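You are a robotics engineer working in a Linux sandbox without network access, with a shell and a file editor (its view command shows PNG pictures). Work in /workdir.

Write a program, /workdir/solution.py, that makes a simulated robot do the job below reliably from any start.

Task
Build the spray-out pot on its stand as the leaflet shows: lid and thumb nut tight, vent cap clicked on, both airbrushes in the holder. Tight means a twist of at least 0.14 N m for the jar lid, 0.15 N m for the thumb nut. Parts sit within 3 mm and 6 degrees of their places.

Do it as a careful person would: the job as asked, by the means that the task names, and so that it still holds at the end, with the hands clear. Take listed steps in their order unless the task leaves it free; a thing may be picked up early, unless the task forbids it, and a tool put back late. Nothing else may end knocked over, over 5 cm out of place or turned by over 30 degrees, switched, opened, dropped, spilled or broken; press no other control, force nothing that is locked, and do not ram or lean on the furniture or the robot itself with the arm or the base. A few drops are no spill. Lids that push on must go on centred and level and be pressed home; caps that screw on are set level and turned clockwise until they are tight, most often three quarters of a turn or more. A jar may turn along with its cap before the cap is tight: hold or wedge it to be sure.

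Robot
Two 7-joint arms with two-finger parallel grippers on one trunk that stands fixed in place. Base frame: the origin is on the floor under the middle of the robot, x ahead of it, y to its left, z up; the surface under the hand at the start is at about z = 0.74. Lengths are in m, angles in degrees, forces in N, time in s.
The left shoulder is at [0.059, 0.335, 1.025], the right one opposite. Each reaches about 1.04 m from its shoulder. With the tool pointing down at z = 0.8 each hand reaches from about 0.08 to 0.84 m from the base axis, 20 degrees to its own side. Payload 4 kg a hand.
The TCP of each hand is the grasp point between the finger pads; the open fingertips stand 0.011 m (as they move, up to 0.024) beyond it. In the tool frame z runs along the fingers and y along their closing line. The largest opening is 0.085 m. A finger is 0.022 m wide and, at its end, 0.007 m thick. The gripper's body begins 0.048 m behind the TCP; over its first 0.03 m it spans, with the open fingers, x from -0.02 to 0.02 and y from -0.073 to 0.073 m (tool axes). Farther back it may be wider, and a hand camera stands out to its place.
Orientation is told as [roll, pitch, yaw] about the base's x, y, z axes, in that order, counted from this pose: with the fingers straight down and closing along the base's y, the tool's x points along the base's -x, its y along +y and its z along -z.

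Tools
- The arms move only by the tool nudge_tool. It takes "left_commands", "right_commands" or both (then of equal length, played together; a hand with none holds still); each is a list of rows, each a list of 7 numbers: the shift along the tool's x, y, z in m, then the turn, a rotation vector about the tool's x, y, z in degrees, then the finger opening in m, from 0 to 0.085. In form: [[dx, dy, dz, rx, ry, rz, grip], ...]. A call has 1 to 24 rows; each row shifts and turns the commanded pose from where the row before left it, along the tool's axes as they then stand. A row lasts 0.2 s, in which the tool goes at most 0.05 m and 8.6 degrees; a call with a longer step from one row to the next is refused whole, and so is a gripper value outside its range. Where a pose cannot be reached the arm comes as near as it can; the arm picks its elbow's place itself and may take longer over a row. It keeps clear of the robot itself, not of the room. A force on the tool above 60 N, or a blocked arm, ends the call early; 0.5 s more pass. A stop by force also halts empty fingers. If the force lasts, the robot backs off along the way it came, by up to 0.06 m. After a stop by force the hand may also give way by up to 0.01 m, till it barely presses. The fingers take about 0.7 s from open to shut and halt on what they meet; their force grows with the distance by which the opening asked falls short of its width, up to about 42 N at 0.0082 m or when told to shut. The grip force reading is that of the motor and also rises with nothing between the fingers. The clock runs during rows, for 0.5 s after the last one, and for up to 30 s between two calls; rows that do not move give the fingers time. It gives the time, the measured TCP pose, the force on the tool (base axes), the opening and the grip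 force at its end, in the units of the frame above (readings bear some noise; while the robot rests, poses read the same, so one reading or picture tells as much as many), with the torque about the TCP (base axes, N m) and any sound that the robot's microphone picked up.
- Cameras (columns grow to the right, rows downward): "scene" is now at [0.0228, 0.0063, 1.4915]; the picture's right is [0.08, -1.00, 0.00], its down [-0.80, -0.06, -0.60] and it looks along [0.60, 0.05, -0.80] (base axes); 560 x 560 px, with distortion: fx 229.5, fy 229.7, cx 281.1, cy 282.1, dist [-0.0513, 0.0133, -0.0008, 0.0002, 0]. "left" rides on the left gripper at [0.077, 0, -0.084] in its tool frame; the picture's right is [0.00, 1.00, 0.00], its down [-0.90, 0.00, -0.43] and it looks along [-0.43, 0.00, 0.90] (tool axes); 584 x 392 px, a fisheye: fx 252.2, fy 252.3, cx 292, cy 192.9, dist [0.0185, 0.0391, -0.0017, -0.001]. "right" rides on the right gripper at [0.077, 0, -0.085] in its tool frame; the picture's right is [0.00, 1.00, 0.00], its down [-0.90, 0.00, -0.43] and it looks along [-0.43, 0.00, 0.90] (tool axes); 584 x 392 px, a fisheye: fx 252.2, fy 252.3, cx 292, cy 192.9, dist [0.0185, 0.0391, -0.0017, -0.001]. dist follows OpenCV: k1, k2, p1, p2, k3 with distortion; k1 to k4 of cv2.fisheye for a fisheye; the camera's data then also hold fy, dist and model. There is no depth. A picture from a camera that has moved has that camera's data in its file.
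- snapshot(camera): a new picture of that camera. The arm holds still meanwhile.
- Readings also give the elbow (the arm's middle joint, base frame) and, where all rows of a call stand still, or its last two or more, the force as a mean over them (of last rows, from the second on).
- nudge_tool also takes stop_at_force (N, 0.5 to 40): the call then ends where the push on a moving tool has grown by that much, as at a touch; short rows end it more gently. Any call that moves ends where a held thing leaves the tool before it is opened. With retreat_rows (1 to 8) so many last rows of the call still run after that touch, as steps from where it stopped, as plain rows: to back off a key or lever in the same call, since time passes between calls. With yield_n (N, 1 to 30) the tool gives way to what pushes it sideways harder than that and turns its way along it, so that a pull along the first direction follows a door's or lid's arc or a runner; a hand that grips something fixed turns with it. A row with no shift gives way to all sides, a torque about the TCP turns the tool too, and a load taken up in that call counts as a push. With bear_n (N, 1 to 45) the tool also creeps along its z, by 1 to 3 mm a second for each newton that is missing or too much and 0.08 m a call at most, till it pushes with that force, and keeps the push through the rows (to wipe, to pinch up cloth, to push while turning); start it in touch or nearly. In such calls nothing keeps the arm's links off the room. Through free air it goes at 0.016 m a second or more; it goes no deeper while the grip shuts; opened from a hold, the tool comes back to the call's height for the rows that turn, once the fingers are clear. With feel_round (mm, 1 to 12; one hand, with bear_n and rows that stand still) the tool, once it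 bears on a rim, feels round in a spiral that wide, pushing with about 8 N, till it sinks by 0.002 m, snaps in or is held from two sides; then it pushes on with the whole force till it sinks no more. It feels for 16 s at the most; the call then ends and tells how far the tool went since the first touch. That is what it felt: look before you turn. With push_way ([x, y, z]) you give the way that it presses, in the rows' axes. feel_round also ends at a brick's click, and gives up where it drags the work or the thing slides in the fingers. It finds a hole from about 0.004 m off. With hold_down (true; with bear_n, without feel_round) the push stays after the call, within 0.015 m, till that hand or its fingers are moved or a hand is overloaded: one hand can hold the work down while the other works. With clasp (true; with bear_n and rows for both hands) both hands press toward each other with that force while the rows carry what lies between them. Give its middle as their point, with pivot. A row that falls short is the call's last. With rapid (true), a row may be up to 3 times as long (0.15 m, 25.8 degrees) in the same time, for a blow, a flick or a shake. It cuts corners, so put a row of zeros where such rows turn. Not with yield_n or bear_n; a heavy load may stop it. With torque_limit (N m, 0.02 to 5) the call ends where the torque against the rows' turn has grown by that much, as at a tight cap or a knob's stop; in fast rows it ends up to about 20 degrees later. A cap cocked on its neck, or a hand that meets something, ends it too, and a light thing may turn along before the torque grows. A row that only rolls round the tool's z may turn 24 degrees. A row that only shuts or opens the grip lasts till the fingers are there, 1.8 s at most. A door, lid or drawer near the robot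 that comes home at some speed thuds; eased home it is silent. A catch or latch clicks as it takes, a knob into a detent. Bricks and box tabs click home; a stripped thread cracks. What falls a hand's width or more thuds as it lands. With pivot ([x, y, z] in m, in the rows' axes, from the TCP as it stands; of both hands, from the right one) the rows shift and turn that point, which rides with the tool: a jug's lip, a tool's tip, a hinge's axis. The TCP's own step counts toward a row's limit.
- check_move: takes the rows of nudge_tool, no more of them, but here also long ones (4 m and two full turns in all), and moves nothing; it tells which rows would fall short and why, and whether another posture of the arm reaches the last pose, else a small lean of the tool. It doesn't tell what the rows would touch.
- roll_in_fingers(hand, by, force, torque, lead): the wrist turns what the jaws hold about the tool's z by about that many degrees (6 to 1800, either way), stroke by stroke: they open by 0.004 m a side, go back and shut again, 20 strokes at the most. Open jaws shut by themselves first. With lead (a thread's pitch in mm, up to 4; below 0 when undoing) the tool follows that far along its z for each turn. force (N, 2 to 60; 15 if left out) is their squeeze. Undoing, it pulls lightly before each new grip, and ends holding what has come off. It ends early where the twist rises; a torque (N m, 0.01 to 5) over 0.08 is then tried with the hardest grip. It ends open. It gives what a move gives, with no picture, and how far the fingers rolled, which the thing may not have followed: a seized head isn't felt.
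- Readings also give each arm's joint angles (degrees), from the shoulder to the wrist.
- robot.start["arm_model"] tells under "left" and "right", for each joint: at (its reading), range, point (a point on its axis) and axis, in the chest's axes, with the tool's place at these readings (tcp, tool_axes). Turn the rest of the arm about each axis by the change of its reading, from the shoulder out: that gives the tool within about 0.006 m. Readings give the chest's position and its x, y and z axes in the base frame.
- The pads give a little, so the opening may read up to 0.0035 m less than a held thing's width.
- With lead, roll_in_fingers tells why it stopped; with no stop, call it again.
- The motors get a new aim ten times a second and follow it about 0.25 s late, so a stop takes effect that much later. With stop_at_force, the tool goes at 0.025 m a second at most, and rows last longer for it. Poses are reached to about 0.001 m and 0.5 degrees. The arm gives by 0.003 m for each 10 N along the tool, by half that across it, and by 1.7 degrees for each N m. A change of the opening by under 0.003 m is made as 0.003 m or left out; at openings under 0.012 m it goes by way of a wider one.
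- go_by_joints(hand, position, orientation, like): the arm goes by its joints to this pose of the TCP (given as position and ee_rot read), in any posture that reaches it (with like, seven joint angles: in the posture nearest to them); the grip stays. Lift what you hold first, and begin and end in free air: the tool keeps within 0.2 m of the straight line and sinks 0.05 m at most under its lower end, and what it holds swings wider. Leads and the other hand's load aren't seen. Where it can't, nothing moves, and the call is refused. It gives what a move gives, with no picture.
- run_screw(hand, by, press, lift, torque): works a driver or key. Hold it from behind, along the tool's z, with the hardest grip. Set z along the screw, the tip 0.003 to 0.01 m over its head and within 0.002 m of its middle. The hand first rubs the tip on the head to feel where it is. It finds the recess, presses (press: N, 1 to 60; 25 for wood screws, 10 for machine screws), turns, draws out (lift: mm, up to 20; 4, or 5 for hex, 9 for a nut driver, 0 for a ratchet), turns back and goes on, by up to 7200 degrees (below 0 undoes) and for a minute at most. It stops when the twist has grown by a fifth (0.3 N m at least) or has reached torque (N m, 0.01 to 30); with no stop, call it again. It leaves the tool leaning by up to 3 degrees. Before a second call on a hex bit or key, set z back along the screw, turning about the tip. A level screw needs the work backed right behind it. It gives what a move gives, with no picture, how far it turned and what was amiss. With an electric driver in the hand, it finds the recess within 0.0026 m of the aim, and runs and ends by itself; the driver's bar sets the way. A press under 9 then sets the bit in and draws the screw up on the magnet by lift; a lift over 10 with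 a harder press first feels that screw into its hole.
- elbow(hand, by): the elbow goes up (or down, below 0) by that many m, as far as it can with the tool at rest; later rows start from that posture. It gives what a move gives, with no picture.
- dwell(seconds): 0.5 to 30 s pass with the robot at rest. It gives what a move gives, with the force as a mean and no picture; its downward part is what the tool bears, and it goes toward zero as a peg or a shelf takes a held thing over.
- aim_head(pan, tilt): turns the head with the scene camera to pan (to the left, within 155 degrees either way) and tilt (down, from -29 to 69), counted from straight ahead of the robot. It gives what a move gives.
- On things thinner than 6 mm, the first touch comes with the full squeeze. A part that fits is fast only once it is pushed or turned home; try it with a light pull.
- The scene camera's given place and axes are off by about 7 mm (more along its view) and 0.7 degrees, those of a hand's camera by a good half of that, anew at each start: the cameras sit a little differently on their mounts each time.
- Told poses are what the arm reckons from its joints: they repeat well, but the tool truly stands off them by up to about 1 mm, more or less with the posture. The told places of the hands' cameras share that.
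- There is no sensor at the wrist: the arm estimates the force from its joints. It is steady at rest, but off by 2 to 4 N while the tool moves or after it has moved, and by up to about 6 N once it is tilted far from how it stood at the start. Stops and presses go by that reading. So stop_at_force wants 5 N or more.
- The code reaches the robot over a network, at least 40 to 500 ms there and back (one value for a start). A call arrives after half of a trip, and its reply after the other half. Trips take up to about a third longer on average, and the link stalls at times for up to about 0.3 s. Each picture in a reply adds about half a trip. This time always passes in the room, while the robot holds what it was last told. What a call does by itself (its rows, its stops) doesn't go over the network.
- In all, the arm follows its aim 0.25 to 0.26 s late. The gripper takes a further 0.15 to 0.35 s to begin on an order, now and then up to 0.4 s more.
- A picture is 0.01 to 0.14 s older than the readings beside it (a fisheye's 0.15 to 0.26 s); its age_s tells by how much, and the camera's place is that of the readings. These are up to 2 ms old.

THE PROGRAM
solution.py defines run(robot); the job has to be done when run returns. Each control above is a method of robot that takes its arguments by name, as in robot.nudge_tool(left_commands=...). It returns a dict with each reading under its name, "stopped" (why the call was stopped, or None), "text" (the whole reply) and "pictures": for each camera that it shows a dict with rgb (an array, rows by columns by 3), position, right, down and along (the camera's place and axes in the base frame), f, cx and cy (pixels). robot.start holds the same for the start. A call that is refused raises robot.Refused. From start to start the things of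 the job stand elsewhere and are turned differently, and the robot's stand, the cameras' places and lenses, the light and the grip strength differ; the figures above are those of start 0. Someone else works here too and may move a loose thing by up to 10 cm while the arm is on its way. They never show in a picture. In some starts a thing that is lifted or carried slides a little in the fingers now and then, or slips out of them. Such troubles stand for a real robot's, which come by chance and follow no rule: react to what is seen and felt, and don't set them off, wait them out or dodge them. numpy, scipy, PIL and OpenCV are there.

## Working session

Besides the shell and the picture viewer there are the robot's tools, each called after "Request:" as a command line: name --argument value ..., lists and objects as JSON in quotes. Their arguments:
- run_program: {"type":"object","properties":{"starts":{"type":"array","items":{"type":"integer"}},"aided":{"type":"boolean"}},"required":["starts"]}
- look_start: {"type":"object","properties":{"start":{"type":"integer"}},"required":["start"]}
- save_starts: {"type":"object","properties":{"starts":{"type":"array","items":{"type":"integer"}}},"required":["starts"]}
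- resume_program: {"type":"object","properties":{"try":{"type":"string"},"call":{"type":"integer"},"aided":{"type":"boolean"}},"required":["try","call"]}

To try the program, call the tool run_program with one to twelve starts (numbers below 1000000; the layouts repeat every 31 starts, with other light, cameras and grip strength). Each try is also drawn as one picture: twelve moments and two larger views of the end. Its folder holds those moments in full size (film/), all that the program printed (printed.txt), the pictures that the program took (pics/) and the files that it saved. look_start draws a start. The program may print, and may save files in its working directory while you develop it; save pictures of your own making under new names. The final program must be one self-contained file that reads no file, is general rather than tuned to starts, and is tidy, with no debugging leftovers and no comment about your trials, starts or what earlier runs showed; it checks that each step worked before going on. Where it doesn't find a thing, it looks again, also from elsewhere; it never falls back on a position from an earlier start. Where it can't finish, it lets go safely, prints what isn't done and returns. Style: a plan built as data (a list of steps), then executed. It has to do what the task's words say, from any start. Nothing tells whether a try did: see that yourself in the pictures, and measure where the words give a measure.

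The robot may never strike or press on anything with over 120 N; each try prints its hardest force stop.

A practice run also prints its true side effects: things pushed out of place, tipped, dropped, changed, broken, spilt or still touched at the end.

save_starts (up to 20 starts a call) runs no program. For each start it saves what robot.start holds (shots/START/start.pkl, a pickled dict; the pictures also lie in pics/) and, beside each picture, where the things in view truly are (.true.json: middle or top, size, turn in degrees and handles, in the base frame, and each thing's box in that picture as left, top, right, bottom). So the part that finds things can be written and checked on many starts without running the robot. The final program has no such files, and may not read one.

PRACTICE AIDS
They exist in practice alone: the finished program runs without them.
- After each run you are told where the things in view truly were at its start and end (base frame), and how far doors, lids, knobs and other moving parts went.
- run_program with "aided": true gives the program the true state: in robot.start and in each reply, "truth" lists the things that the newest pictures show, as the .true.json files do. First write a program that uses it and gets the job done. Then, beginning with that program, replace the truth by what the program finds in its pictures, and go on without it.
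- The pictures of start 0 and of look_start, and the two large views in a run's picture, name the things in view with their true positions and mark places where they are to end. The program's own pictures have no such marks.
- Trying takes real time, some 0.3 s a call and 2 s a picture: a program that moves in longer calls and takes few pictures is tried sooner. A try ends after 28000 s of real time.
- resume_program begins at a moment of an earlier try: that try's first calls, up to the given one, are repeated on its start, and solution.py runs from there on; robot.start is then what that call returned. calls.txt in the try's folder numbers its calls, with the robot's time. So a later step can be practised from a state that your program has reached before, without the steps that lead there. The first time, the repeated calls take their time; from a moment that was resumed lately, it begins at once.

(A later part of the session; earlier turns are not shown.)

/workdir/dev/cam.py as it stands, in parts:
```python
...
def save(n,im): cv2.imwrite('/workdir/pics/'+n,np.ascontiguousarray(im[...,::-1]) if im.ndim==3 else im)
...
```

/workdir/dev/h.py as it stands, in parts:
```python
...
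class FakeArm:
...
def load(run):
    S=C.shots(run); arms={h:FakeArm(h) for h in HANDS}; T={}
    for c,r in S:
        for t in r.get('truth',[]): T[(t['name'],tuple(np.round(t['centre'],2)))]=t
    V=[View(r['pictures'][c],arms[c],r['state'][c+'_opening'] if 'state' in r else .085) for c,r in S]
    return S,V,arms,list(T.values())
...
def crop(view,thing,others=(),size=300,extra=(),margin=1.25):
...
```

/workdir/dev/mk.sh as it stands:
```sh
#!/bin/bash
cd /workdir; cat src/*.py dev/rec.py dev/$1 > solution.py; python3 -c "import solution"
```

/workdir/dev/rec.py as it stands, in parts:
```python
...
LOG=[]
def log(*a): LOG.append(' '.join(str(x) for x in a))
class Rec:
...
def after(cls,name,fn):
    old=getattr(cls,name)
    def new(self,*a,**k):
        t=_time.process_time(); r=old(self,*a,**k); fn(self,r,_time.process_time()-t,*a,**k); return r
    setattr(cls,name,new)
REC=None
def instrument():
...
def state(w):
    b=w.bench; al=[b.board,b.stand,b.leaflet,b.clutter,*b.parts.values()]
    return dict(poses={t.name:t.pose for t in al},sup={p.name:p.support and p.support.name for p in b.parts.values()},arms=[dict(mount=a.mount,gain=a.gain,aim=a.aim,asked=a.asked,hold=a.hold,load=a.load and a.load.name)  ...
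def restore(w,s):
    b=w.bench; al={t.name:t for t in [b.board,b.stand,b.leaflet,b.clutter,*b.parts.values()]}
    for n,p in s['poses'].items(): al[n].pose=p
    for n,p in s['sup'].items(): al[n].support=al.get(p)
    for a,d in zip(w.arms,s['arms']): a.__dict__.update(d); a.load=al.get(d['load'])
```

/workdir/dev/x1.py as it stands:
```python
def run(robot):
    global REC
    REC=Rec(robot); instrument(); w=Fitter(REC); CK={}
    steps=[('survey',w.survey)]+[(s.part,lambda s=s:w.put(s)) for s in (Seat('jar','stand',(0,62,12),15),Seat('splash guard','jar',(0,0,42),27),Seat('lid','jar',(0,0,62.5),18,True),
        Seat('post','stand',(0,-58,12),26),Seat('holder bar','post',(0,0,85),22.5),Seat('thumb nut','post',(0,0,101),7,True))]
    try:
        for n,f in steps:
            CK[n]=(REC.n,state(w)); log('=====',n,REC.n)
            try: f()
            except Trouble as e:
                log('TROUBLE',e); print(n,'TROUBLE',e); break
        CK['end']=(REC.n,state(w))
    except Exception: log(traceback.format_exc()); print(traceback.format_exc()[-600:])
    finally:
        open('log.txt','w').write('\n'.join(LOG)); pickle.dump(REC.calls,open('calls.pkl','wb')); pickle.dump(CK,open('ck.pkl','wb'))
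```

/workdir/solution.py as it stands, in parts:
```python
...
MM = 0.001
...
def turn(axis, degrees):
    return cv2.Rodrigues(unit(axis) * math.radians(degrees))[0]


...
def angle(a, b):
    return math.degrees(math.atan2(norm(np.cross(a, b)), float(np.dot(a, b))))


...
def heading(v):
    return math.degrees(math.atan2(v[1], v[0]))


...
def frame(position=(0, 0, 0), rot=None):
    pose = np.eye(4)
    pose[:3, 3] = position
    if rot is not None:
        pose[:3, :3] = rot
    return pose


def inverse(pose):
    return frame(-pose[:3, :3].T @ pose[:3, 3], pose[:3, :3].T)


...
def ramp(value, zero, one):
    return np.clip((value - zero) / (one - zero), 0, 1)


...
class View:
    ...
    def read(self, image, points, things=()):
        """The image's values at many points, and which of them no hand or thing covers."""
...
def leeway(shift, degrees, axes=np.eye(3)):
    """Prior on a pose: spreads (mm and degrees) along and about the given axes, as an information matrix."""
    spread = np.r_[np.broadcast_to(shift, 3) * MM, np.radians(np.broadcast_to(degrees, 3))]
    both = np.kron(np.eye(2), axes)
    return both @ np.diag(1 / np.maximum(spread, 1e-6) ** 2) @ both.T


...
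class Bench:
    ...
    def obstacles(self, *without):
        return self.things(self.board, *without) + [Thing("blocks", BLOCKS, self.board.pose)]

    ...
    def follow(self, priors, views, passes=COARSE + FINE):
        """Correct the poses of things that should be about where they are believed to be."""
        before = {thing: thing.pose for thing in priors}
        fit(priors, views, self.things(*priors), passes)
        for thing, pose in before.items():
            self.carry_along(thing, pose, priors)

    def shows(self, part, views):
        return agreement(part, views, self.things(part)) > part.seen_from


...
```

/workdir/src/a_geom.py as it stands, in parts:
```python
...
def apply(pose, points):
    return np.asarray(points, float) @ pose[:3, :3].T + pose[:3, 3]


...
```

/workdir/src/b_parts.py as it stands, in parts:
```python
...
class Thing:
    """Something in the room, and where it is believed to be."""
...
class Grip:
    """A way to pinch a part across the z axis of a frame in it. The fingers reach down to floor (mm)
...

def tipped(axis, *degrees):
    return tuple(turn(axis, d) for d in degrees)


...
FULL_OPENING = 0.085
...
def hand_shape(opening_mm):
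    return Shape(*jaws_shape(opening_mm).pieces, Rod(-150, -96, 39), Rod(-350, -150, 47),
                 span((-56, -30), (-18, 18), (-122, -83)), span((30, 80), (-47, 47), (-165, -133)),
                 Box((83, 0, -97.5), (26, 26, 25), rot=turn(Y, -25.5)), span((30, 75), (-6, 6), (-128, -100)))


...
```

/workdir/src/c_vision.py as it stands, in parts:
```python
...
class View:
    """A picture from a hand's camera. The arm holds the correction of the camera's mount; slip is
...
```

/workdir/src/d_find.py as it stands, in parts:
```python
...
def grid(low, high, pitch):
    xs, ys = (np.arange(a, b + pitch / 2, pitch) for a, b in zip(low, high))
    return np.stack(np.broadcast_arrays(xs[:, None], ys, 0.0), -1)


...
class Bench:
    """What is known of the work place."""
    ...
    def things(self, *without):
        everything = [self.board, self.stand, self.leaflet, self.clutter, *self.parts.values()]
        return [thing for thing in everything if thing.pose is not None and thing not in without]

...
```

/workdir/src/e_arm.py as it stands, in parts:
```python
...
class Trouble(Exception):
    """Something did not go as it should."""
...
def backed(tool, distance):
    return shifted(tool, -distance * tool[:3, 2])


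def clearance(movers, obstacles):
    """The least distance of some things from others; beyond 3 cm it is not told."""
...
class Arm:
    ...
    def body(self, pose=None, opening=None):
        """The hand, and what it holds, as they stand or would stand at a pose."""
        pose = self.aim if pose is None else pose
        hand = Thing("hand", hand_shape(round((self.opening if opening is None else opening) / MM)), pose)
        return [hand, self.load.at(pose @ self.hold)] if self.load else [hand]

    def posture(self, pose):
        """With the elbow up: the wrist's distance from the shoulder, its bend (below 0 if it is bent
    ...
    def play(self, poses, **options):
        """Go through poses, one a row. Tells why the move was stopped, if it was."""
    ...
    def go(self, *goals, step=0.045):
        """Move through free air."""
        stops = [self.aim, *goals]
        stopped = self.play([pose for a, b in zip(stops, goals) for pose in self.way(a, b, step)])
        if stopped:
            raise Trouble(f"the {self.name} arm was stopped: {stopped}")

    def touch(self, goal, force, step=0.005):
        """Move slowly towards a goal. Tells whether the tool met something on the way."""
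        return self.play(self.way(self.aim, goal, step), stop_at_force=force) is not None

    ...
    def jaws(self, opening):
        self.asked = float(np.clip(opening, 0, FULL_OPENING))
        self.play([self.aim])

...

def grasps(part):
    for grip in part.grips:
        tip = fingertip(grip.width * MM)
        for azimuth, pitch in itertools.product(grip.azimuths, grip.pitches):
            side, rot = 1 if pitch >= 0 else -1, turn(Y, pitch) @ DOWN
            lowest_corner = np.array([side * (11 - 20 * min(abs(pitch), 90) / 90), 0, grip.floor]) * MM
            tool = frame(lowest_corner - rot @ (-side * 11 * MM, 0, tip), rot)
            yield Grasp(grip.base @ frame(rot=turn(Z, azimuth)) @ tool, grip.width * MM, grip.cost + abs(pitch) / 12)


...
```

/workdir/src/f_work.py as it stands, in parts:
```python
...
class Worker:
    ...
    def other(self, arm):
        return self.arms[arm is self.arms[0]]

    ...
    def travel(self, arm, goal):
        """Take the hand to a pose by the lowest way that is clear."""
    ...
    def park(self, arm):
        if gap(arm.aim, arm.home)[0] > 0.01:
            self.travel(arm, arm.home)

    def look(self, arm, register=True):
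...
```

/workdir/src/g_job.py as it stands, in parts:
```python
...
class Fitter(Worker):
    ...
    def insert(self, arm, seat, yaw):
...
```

View /workdir/runs/010_start7/film.png

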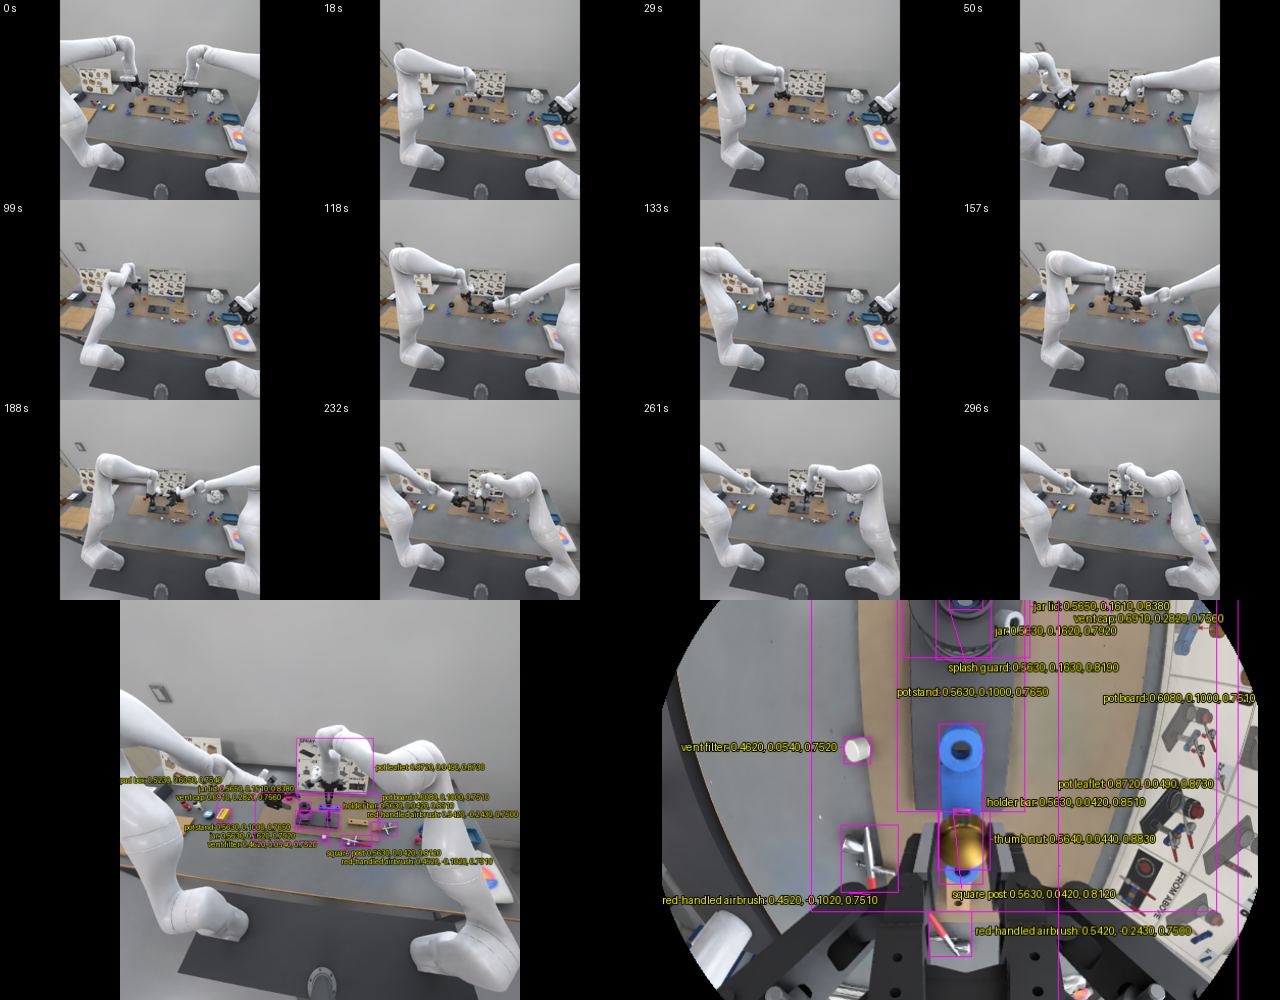

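```bash
cd /workdir; ls runs/010_start7; cat >> dev/rec.py <<'EOF'
CASES=[]
def record_cases():
    old=View.__init__
    def init(v,*a,**k): old(v,*a,**k); v.n=len(REC.calls)-1
    View.__init__=init
    def case(kind):
        def f(b,r,t,p,views,*a,**k):
            CASES.append(dict(kind=kind,where=[f.name for f in traceback.extract_stack()][-4:-2],part=p.name,ok=r,truth=REC.truth,n=REC.n,poses={t.name:t.pose for t in b.things()},
              views=[dict(n=v.n,arm=v.arm.name,mount=v.arm.mount,slip=v.slip,gain=v.gain,opening=v.opening,others=[(o.pose,[k for k in range(90) if hand_shape(k) is o.shape][0]) for o in v.others]) for v in views]))
        return f
    after(Bench,'shows',case('shows')); after(Bench,'find',case('find'))
EOF
sed -i "s/\[k for k in range(90) if hand_shape(k) is o.shape\]\[0\]/round(abs(o.shape.pieces[0].corners[:,1]).min()*2000)/" dev/rec.py
sed -i "s/instrument(); w=/instrument(); record_cases(); w=/; s/pickle.dump(CK,/pickle.dump(CASES,open('cases.pkl','wb')); pickle.dump(CK,/" dev/x1.py
cat > dev/replay.py <<'EOF'
import os; os.environ['OMP_NUM_THREADS']='1'; os.environ['OPENBLAS_NUM_THREADS']='1'
import sys,pickle,cv2,numpy as np
def unpack(r):
    r=dict(r)
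    if r.get('pictures'): r['pictures']={c:{**p,'rgb':cv2.imdecode(np.frombuffer(p['rgb'],np.uint8),1)} for c,p in r['pictures'].items()}
    return r
class Replay:
    class Refused(Exception): pass
    def __init__(s,run): s.c=pickle.load(open(f'/workdir/runs/{run}/calls.pkl','rb')); s.i=0; s.start=unpack(s.c[0][2])
    def __getattr__(s,name):
        def call(**kw):
            s.i+=1
            if s.i>=len(s.c) or s.c[s.i][0]!=name: raise RuntimeError(f'replay diverged at {s.i}')
            if isinstance(s.c[s.i][2],str): raise s.Refused(s.c[s.i][2])
            return unpack(s.c[s.i][2])
        return call
if __name__=='__main__':
    sys.path.insert(0,'/workdir'); import solution
    d='/tmp/rp/'+sys.argv[1]; os.makedirs(d,exist_ok=True); os.chdir(d); solution.run(Replay(sys.argv[1]))
EOF
cat >> dev/h.py <<'EOF'
from replay import unpack
TN={'post':'square post','lid':'jar lid','filter':'vent filter','first airbrush':'red-handled airbrush','second airbrush':'red-handled airbrush','stand':'pot stand'}
def cases(run,pred=lambda c:True):
    f=f'/workdir/runs/{run}/cases.pkl'
    if not os.path.exists(f): f=f'/tmp/rp/{run}/cases.pkl'
    calls=pickle.load(open(f'/workdir/runs/{run}/calls.pkl','rb')); memo={}
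    for c in pickle.load(open(f,'rb')):
        if not pred(c): continue
        b=Bench()
        for t in [b.board,b.stand,b.leaflet,b.clutter,*b.parts.values()]: t.pose=c['poses'].get(t.name)
        V=[]
        for d in c['views']:
            if d['n'] not in memo:
                a=FakeArm(d['arm']); a.mount=d['mount']; v=View(unpack(calls[d['n']][2])['pictures'][d['arm']],a,d['opening'],[Thing('hand',hand_shape(k),p) for p,k in d['others']])
                v.slip=d['slip']; v.gain=a.gain=d['gain']; v.image=(v.image*v.gain).astype(np.float32); v.n=d['n']; v.truth=calls[d['n']][2].get('truth',[]); memo[d['n']]=v
            V.append(memo[d['n']])
        yield c,b,b.parts[c['part']],V
EOF
dev/mk.sh x1.py; cd dev; (python3 replay.py 010_start7 & python3 replay.py 010_start13; wait; python3 replay.py 010_start3)
cat > t8.py <<'EOF'
from h import *
IM=[]
for run in sys.argv[2:]:
    for c,b,p,V in cases(run,lambda c:c['kind']=='shows' and c['part'] in sys.argv[1].split(',')):
        IM+=[crop(v,p,b.things(),300) for v in V[:3]]
C.save('o.png',C.grid(IM,6))
EOF
python3 t8.py "thumb nut,lid" 010_start7 010_start13
```

```text
calls.pkl
calls.txt
ck.pkl
film
film.png
log.txt
pics
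printed.txt
solution.py
thumb nut TROUBLE the thumb nut does not sit in the hand as it should
thumb nut TROUBLE the thumb nut does not sit in the hand as it should
jar TROUBLE the jar is not seen in its place
```

View /workdir/pics/o.png

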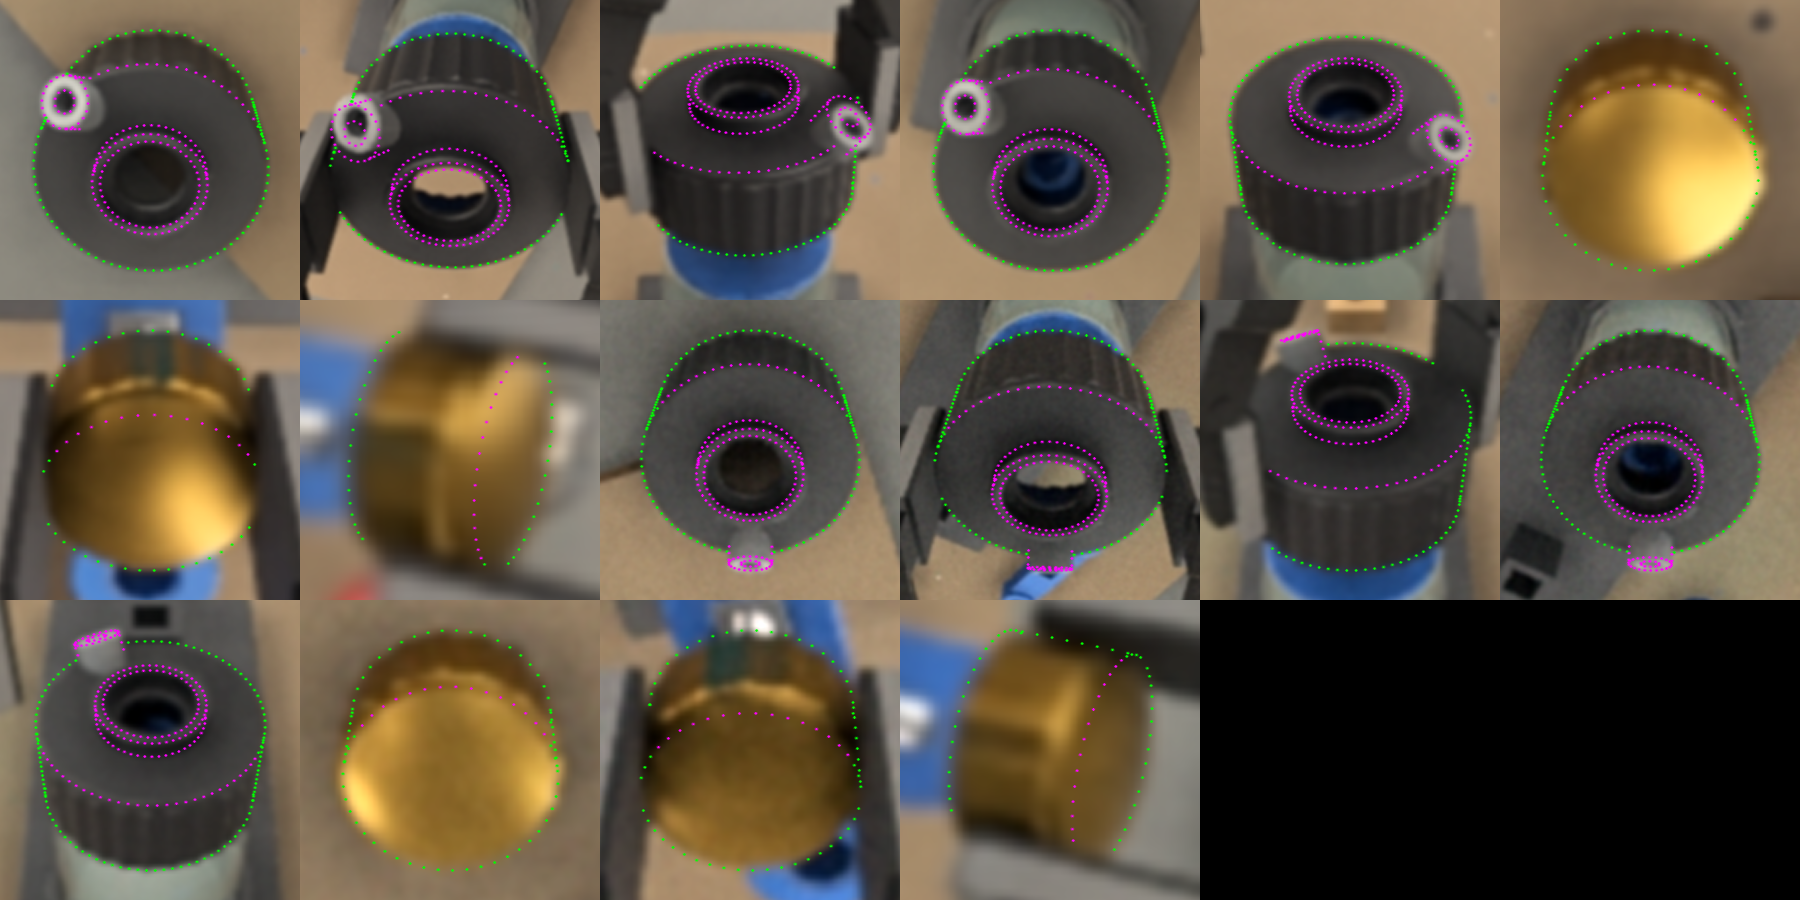

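```bash
cd /workdir; cat >> src/g_job.py <<'EOF'

    def steady_jar(self):
        """Take hold of the jar from the side, under its lid. Gives the arm and the pose to withdraw to."""
        jar, options = self.bench.parts["jar"], []
        for arm, grasp in itertools.product(self.arms, list(grasps([JAR_SIDE_GRIP]))):
            take = jar.pose @ grasp.tool
            poses = [take, backed(take, 0.025), backed(take, 0.05)]
            cost = max(map(arm.strain, poses)) + angle(take[:3, 2], -arm.side * Y) / 40
            if cost < math.inf:
                room = clearance([arm.body(pose, FULL_OPENING)[0] for pose in poses], self.bench.obstacles(jar))
                options.append((cost + 10 * float(ramp(room, 0.008, 0)), room, arm, grasp))
        _, room, arm, grasp = min(options, key=lambda option: option[0], default=(0, 0, None, None))
        if room < 0.002:
            raise Trouble("the jar cannot be held from any side")
        self.park(self.other(arm))
        arm.jaws(0.08)
        take = jar.pose @ grasp.tool
        self.travel(arm, backed(take, 0.05))
        self.look(arm)
        take = jar.pose @ grasp.tool
        if arm.touch(take, 9):
            raise Trouble("the fingers met something on their way to the jar")
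        arm.jaws(0)
        return arm, backed(take, 0.05)

    def stroke(self, arm, part):
        """The tool pose in which to take hold of a threaded part, and how far it can turn clockwise from there."""
        grip, upright = part.grips[0], frame(part.pose[:3, 3], turn(Z, heading(part.pose[:3, 0])))
        around = Grip(grip.width, grip.floor, range(0, 360, 10), (0,))
        stations = sorted(zip(around.azimuths, (upright @ grasp.tool for grasp in grasps([around]))),
                          key=lambda station: arm.posture(station[1])[2])
        best, run = (0, None), -10
        for azimuth, pose in stations:
            free = abs(arm.posture(pose)[2] - 180) < 160 and self.room(arm, pose, (grip.width + 16) * MM, [part]) > 0.0015
            run = run + 10 if free else -10
            if run > best[0] and (azimuth in grip.azimuths or not part.period):
                best = run, pose
        return best
EOF
python3 - <<'EOF'
import re
p='/workdir/src/e_arm.py'; s=open(p).read()
s=s.replace("def grasps(part):\n    for grip in part.grips:","def grasps(grips):\n    for grip in grips:")
open(p,'w').write(s)
p='/workdir/src/f_work.py'; s=open(p).read()
s=s.replace("grasps(part)","grasps(part.grips)")
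open(p,'w').write(s)
p='/workdir/src/b_parts.py'; s=open(p).read()
s=s.replace("def tipped(","JAR_SIDE_GRIP = Grip(55, 22, pitches=(76,))\n\n\ndef tipped(")
open(p,'w').write(s)
EOF
cat > dev/rs.py <<'EOF'
# usage: rs.py run checkpoint script  -> solution.py with embedded state
import sys,pickle,base64,zlib,glob
n,st=pickle.load(open(f'/workdir/runs/{sys.argv[1]}/ck.pkl','rb'))[sys.argv[2]]
src=''.join(open(f).read() for f in sorted(glob.glob('/workdir/src/*.py')))+open('/workdir/dev/rec.py').read()
src+=f"\nRESUME=({sys.argv[2]!r},{n},pickle.loads(zlib.decompress(base64.b64decode({base64.b64encode(zlib.compress(pickle.dumps(st)))!r}))))\n"+open('/workdir/dev/'+sys.argv[3]).read()
open('/workdir/solution.py','w').write(src); compile(src,'s','exec'); print('call',n)
EOF
cat >> dev/rec.py <<'EOF'
RESUME=None; CK={}
def experiment(body):
    def run(robot):
        global REC
        REC=Rec(robot,RESUME[1] if RESUME else 0); instrument(); record_cases(); w=Fitter(REC)
        if RESUME: restore(w,RESUME[2])
        try: body(w); CK['end']=(REC.n,state(w))
        except Exception: log(traceback.format_exc()); print(traceback.format_exc()[-600:])
        finally:
            open('log.txt','w').write('\n'.join(LOG)+'\n')
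            for n,o in (('calls',REC.calls),('cases',CASES),('ck',CK)): pickle.dump(o,open(n+'.pkl','wb'))
    return run
def mark(w,n): CK[n]=(REC.n,state(w)); log('=====',n,REC.n,'t',REC.t)
def true(w,arm,*names):
    for t in REC.snapshot(camera=arm.name)['truth']:
        if t['name'] in names: log('   TRUE',t['name'],t['centre'],t['yaw'],t['tilt'])
EOF
cat > dev/x2.py <<'EOF'
@experiment
def run(w):
    lid=w.bench.parts['lid']
    holder,out=w.steady_jar(); arm=w.other(holder); mark(w,'held')
    for k in range(3):
        deg,pose=w.stroke(arm,lid); log('STROKE',deg)
        arm.jaws(.073)
        if k==0:
            w.travel(arm,backed(pose,.04)); v=w.look(arm); w.bench.follow({lid:leeway((2,2,.3),(.3,.3,3))},[v]); w.bench.shows(lid,[v]); deg,pose=w.stroke(arm,lid)
        arm.go(pose); arm.jaws(0); arm.load=lid; arm.hold=inverse(arm.aim)@lid.pose
        mark(w,f's{k}')
        step=100 if k==0 else 30
        for j in range(int(deg//step)):
            n=5; st=arm.play([arm.aim@frame(Z*.003*step/360*i/n,turn(Z,step*i/n)) for i in range(1,n+1)],torque_limit=.6)
            if st or abs(arm.torque[2])>.6: break
        true(w,holder,'jar','jar lid','pot stand')
        arm.load=None
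        if st or abs(arm.torque[2])>.6: break
    mark(w,'tight')
    for j in range(6): arm.play([arm.aim@frame(rot=turn(Z,5*i)) for i in (1,2)])
    arm.jaws(.073); true(w,holder,'jar','jar lid','pot stand')
EOF
python3 dev/rs.py 010_start7 post x2.py
```

```text
call 112
```

Request:
resume_program --try "010_start7" --call 112 --aided true

```text
start 7: the program ran to its end; ended at 209 s after 8 calls; force stops 0; side effects: p jar is still touched; picture: runs/011_start7/film.png
truly, at the start (base frame, m): jar middle [0.763, 0.38, 0.778], turned 152.0 degrees; splash guard middle [0.489, 0.401, 0.765], turned -38.0 degrees; vent filter middle [0.462, 0.054, 0.752], turned 114.0 degrees; square post middle [0.708, -0.15, 0.8], turned -90.0 degrees; holder bar middle [0.717, -0.022, 0.754], turned 70.0 degrees; red-handled airbrush middle [0.452, -0.102, 0.751], turned 39.0 degrees; red-handled airbrush middle [0.542, -0.243, 0.75], turned 35.0 degrees; jar lid middle [0.583, 0.401, 0.763], turned 92.0 degrees; vent cap middle [0.691, 0.282, 0.756], turned 60.0 degrees; thumb nut middle [0.679, -0.11, 0.753], turned 113.0 degrees; pot stand middle [0.563, 0.1, 0.765], turned -90.0 degrees; pot board middle [0.608, 0.1, 0.751], turned -90.0 degrees; ink middle [0.488, -0.395, 0.777], turned -90.0 degrees; fixative middle [0.558, -0.43, 0.777], turned -90.0 degrees; pot leaflet middle [0.872, 0.049, 0.873], turned -89.0 degrees; thinner middle [0.493, -0.465, 0.777], turned -90.0 degrees
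truly, at the end (base frame, m): jar middle [0.564, 0.162, 0.792], turned 95.0 degrees; splash guard middle [0.564, 0.163, 0.819], turned -68.0 degrees; vent filter middle [0.462, 0.054, 0.752], turned 114.0 degrees; square post middle [0.708, -0.15, 0.8], turned -90.0 degrees; holder bar middle [0.717, -0.022, 0.754], turned 70.0 degrees; red-handled airbrush middle [0.452, -0.102, 0.751], turned 39.0 degrees; red-handled airbrush middle [0.542, -0.243, 0.75], turned 35.0 degrees; jar lid middle [0.566, 0.161, 0.838], turned 58.0 degrees; vent cap middle [0.691, 0.282, 0.756], turned 60.0 degrees; thumb nut middle [0.679, -0.11, 0.753], turned 113.0 degrees; pot stand middle [0.563, 0.1, 0.765], turned -90.0 degrees; pot board middle [0.608, 0.1, 0.751], turned -90.0 degrees; ink middle [0.488, -0.395, 0.777], turned -90.0 degrees; thinner middle [0.493, -0.465, 0.777], turned -90.0 degrees; folded white t-shirt middle [0.353, -0.61, 0.771], turned -89.0 degrees; pot leaflet middle [0.872, 0.049, 0.873], turned -89.0 degrees
Traceback (most recent call last):
  File "solution.py", line 1473, in run
    try: body(w); CK['end']=(REC.n,state(w))
         ~~~~^^^
  File "solution.py", line 1493, in run
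    w.travel(arm,backed(pose,.04)); v=w.look(arm); w.bench.follow({lid:leeway((2,2,.3),(.3,.3,3))},[v]); w.bench.shows(lid,[v]); deg,pose=w.stroke(arm,lid)
    ~~~~~~~~^^^^^^^^^^^^^^^^^^^^^^
  File "solution.py", line 1071, in travel
    raise Trouble(f"the {arm.name} hand has no clear way")
<run_path>.Trouble: the right hand has no clear way
```

```bash
cd /workdir; cat $(ls -d runs/* | tail -1)/log.txt | cut -c1-260
```

```text
  #113 t197.6 nudge r n11  [0.3595, -0.4193, 1.0311] [0.2, 0.0, -70.0] F [1.8, 0.6, 1.4] T [-0.01, 0.36, 0.08] op 0.0853 0.1 
  #114 t198.8 nudge l n1  [0.5654, 0.1596, 0.8987] [0.6, -2.5, 107.7] F [-1.2, 0.0, -0.8] T [0.05, -0.19, 0.17] op 0.0799 0.0 
  #115 t201.9 nudge l n12  [0.564, 0.2216, 0.8055] [2.3, 76.5, 91.6] F [-1.7, 0.3, 3.3] T [0.15, 0.04, 0.34] op 0.0799 0.2 
  #117 snap left
  #118 t205.8 nudge l n10 {'stop_at_force': 9} [0.5638, 0.1744, 0.795] [2.6, 76.3, 91.9] F [0.5, 1.9, 2.2] T [-0.01, 0.18, -0.2] op 0.0799 0.1 
  #119 t207.7 nudge l n1  [0.5637, 0.1743, 0.7952] [2.5, 76.3, 91.8] F [0.5, 2.3, 2.0] T [-0.03, 0.19, -0.22] op 0.0547 39.2 
===== held 119 t 207.7
STROKE 120
  #120 t209.0 nudge r n1  [0.3598, -0.4193, 1.031] [0.2, 0.0, -70.0] F [-1.6, 0.4, 2.2] T [-0.12, -0.08, 0.11] op 0.0732 0.1 
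Traceback (most recent call last):
  File "solution.py", line 1473, in run
    try: body(w); CK['end']=(REC.n,state(w))
         ~~~~^^^
  File "solution.py", line 1493, in run
    w.travel(arm,backed(pose,.04)); v=w.look(arm); w.bench.follow({lid:leeway((2,2,.3),(.3,.3,3))},[v]); w.bench.shows(lid,[v]); deg,pose=w.stroke(arm,lid)
    ~~~~~~~~^^^^^^^^^^^^^^^^^^^^^^
  File "solution.py", line 1071, in travel
    raise Trouble(f"the {arm.name} hand has no clear way")
<run_path>.Trouble: the right hand has no clear way
```

```bash
cd /workdir/dev; cat > t9.py <<'EOF'
from h import *
for pitch,floor,back in ((76,22,0),(80,20,0),(82,20,0),(82,20,3),(84,22,3)):
    g=next(grasps([Grip(55,floor,(0,),(pitch,))])); H=Thing('h',hand_shape(55),backed(frame((0,0,.012))@g.tool,back*MM))
    print(pitch,floor,'lowest',[round(apply(H.pose,p.corners)[:,2].min()*1000) for p in H.shape.pieces[10:]])
    for fl,op in ((8,73),(12,70)):
        print('   ',fl,op,[round(1000*clearance([Thing('t',hand_shape(op),frame((0,0,.070))@q.tool)],[H])) for q in grasps([Grip(57,fl,range(0,190,10),(0,))])])
EOF
python3 t9.py; ls ../runs/011_start7/film
```

```text
76 22 lowest [46, 35, 40, 15, 111, 136, 103]
    8 73 [15, 10, 8, 7, 5, 5, 3, -3, -3, -3, -5, -5, 3, 5, 5, 7, 5, 5, 6]
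    12 70 [15, 12, 10, 9, 8, 8, 3, -3, -3, -2, -3, -3, 3, 8, 8, 10, 8, 8, 8]
80 20 lowest [39, 25, 26, 6, 99, 127, 93]
    8 73 [18, 14, 12, 11, 10, 10, 6, 4, 4, 4, 4, 4, 6, 10, 10, 12, 12, 12, 12]
    12 70 [19, 15, 15, 14, 13, 13, 8, 7, 7, 7, 7, 7, 8, 13, 12, 14, 15, 15, 15]
82 20 lowest [37, 20, 20, 2, 94, 124, 89]
    8 73 [19, 15, 13, 12, 12, 12, 8, 7, 7, 7, 7, 7, 8, 12, 11, 13, 14, 14, 17]
    12 70 [20, 17, 16, 16, 15, 15, 10, 10, 9, 11, 9, 8, 10, 14, 14, 15, 16, 16, 19]
82 20 lowest [37, 21, 20, 2, 94, 124, 90]
    8 73 [20, 16, 13, 13, 12, 12, 10, 7, 7, 10, 7, 7, 10, 12, 12, 13, 13, 16, 17]
    12 70 [21, 18, 16, 15, 14, 15, 11, 11, 10, 11, 10, 11, 11, 15, 14, 16, 16, 18, 20]
84 22 lowest [36, 19, 16, 0, 91, 122, 88]
    8 73 [19, 17, 13, 13, 12, 12, 12, 8, 9, 13, 9, 10, 12, 12, 12, 12, 13, 17, 19]
    12 70 [22, 18, 16, 15, 14, 15, 12, 12, 12, 13, 12, 12, 12, 15, 14, 16, 16, 18, 22]
00_0s.png
01_12s.png
02_23s.png
03_45s.png
04_88s.png
05_99s.png
06_111s.png
07_127s.png
08_141s.png
09_167s.png
10_188s.png
11_209s.png
```

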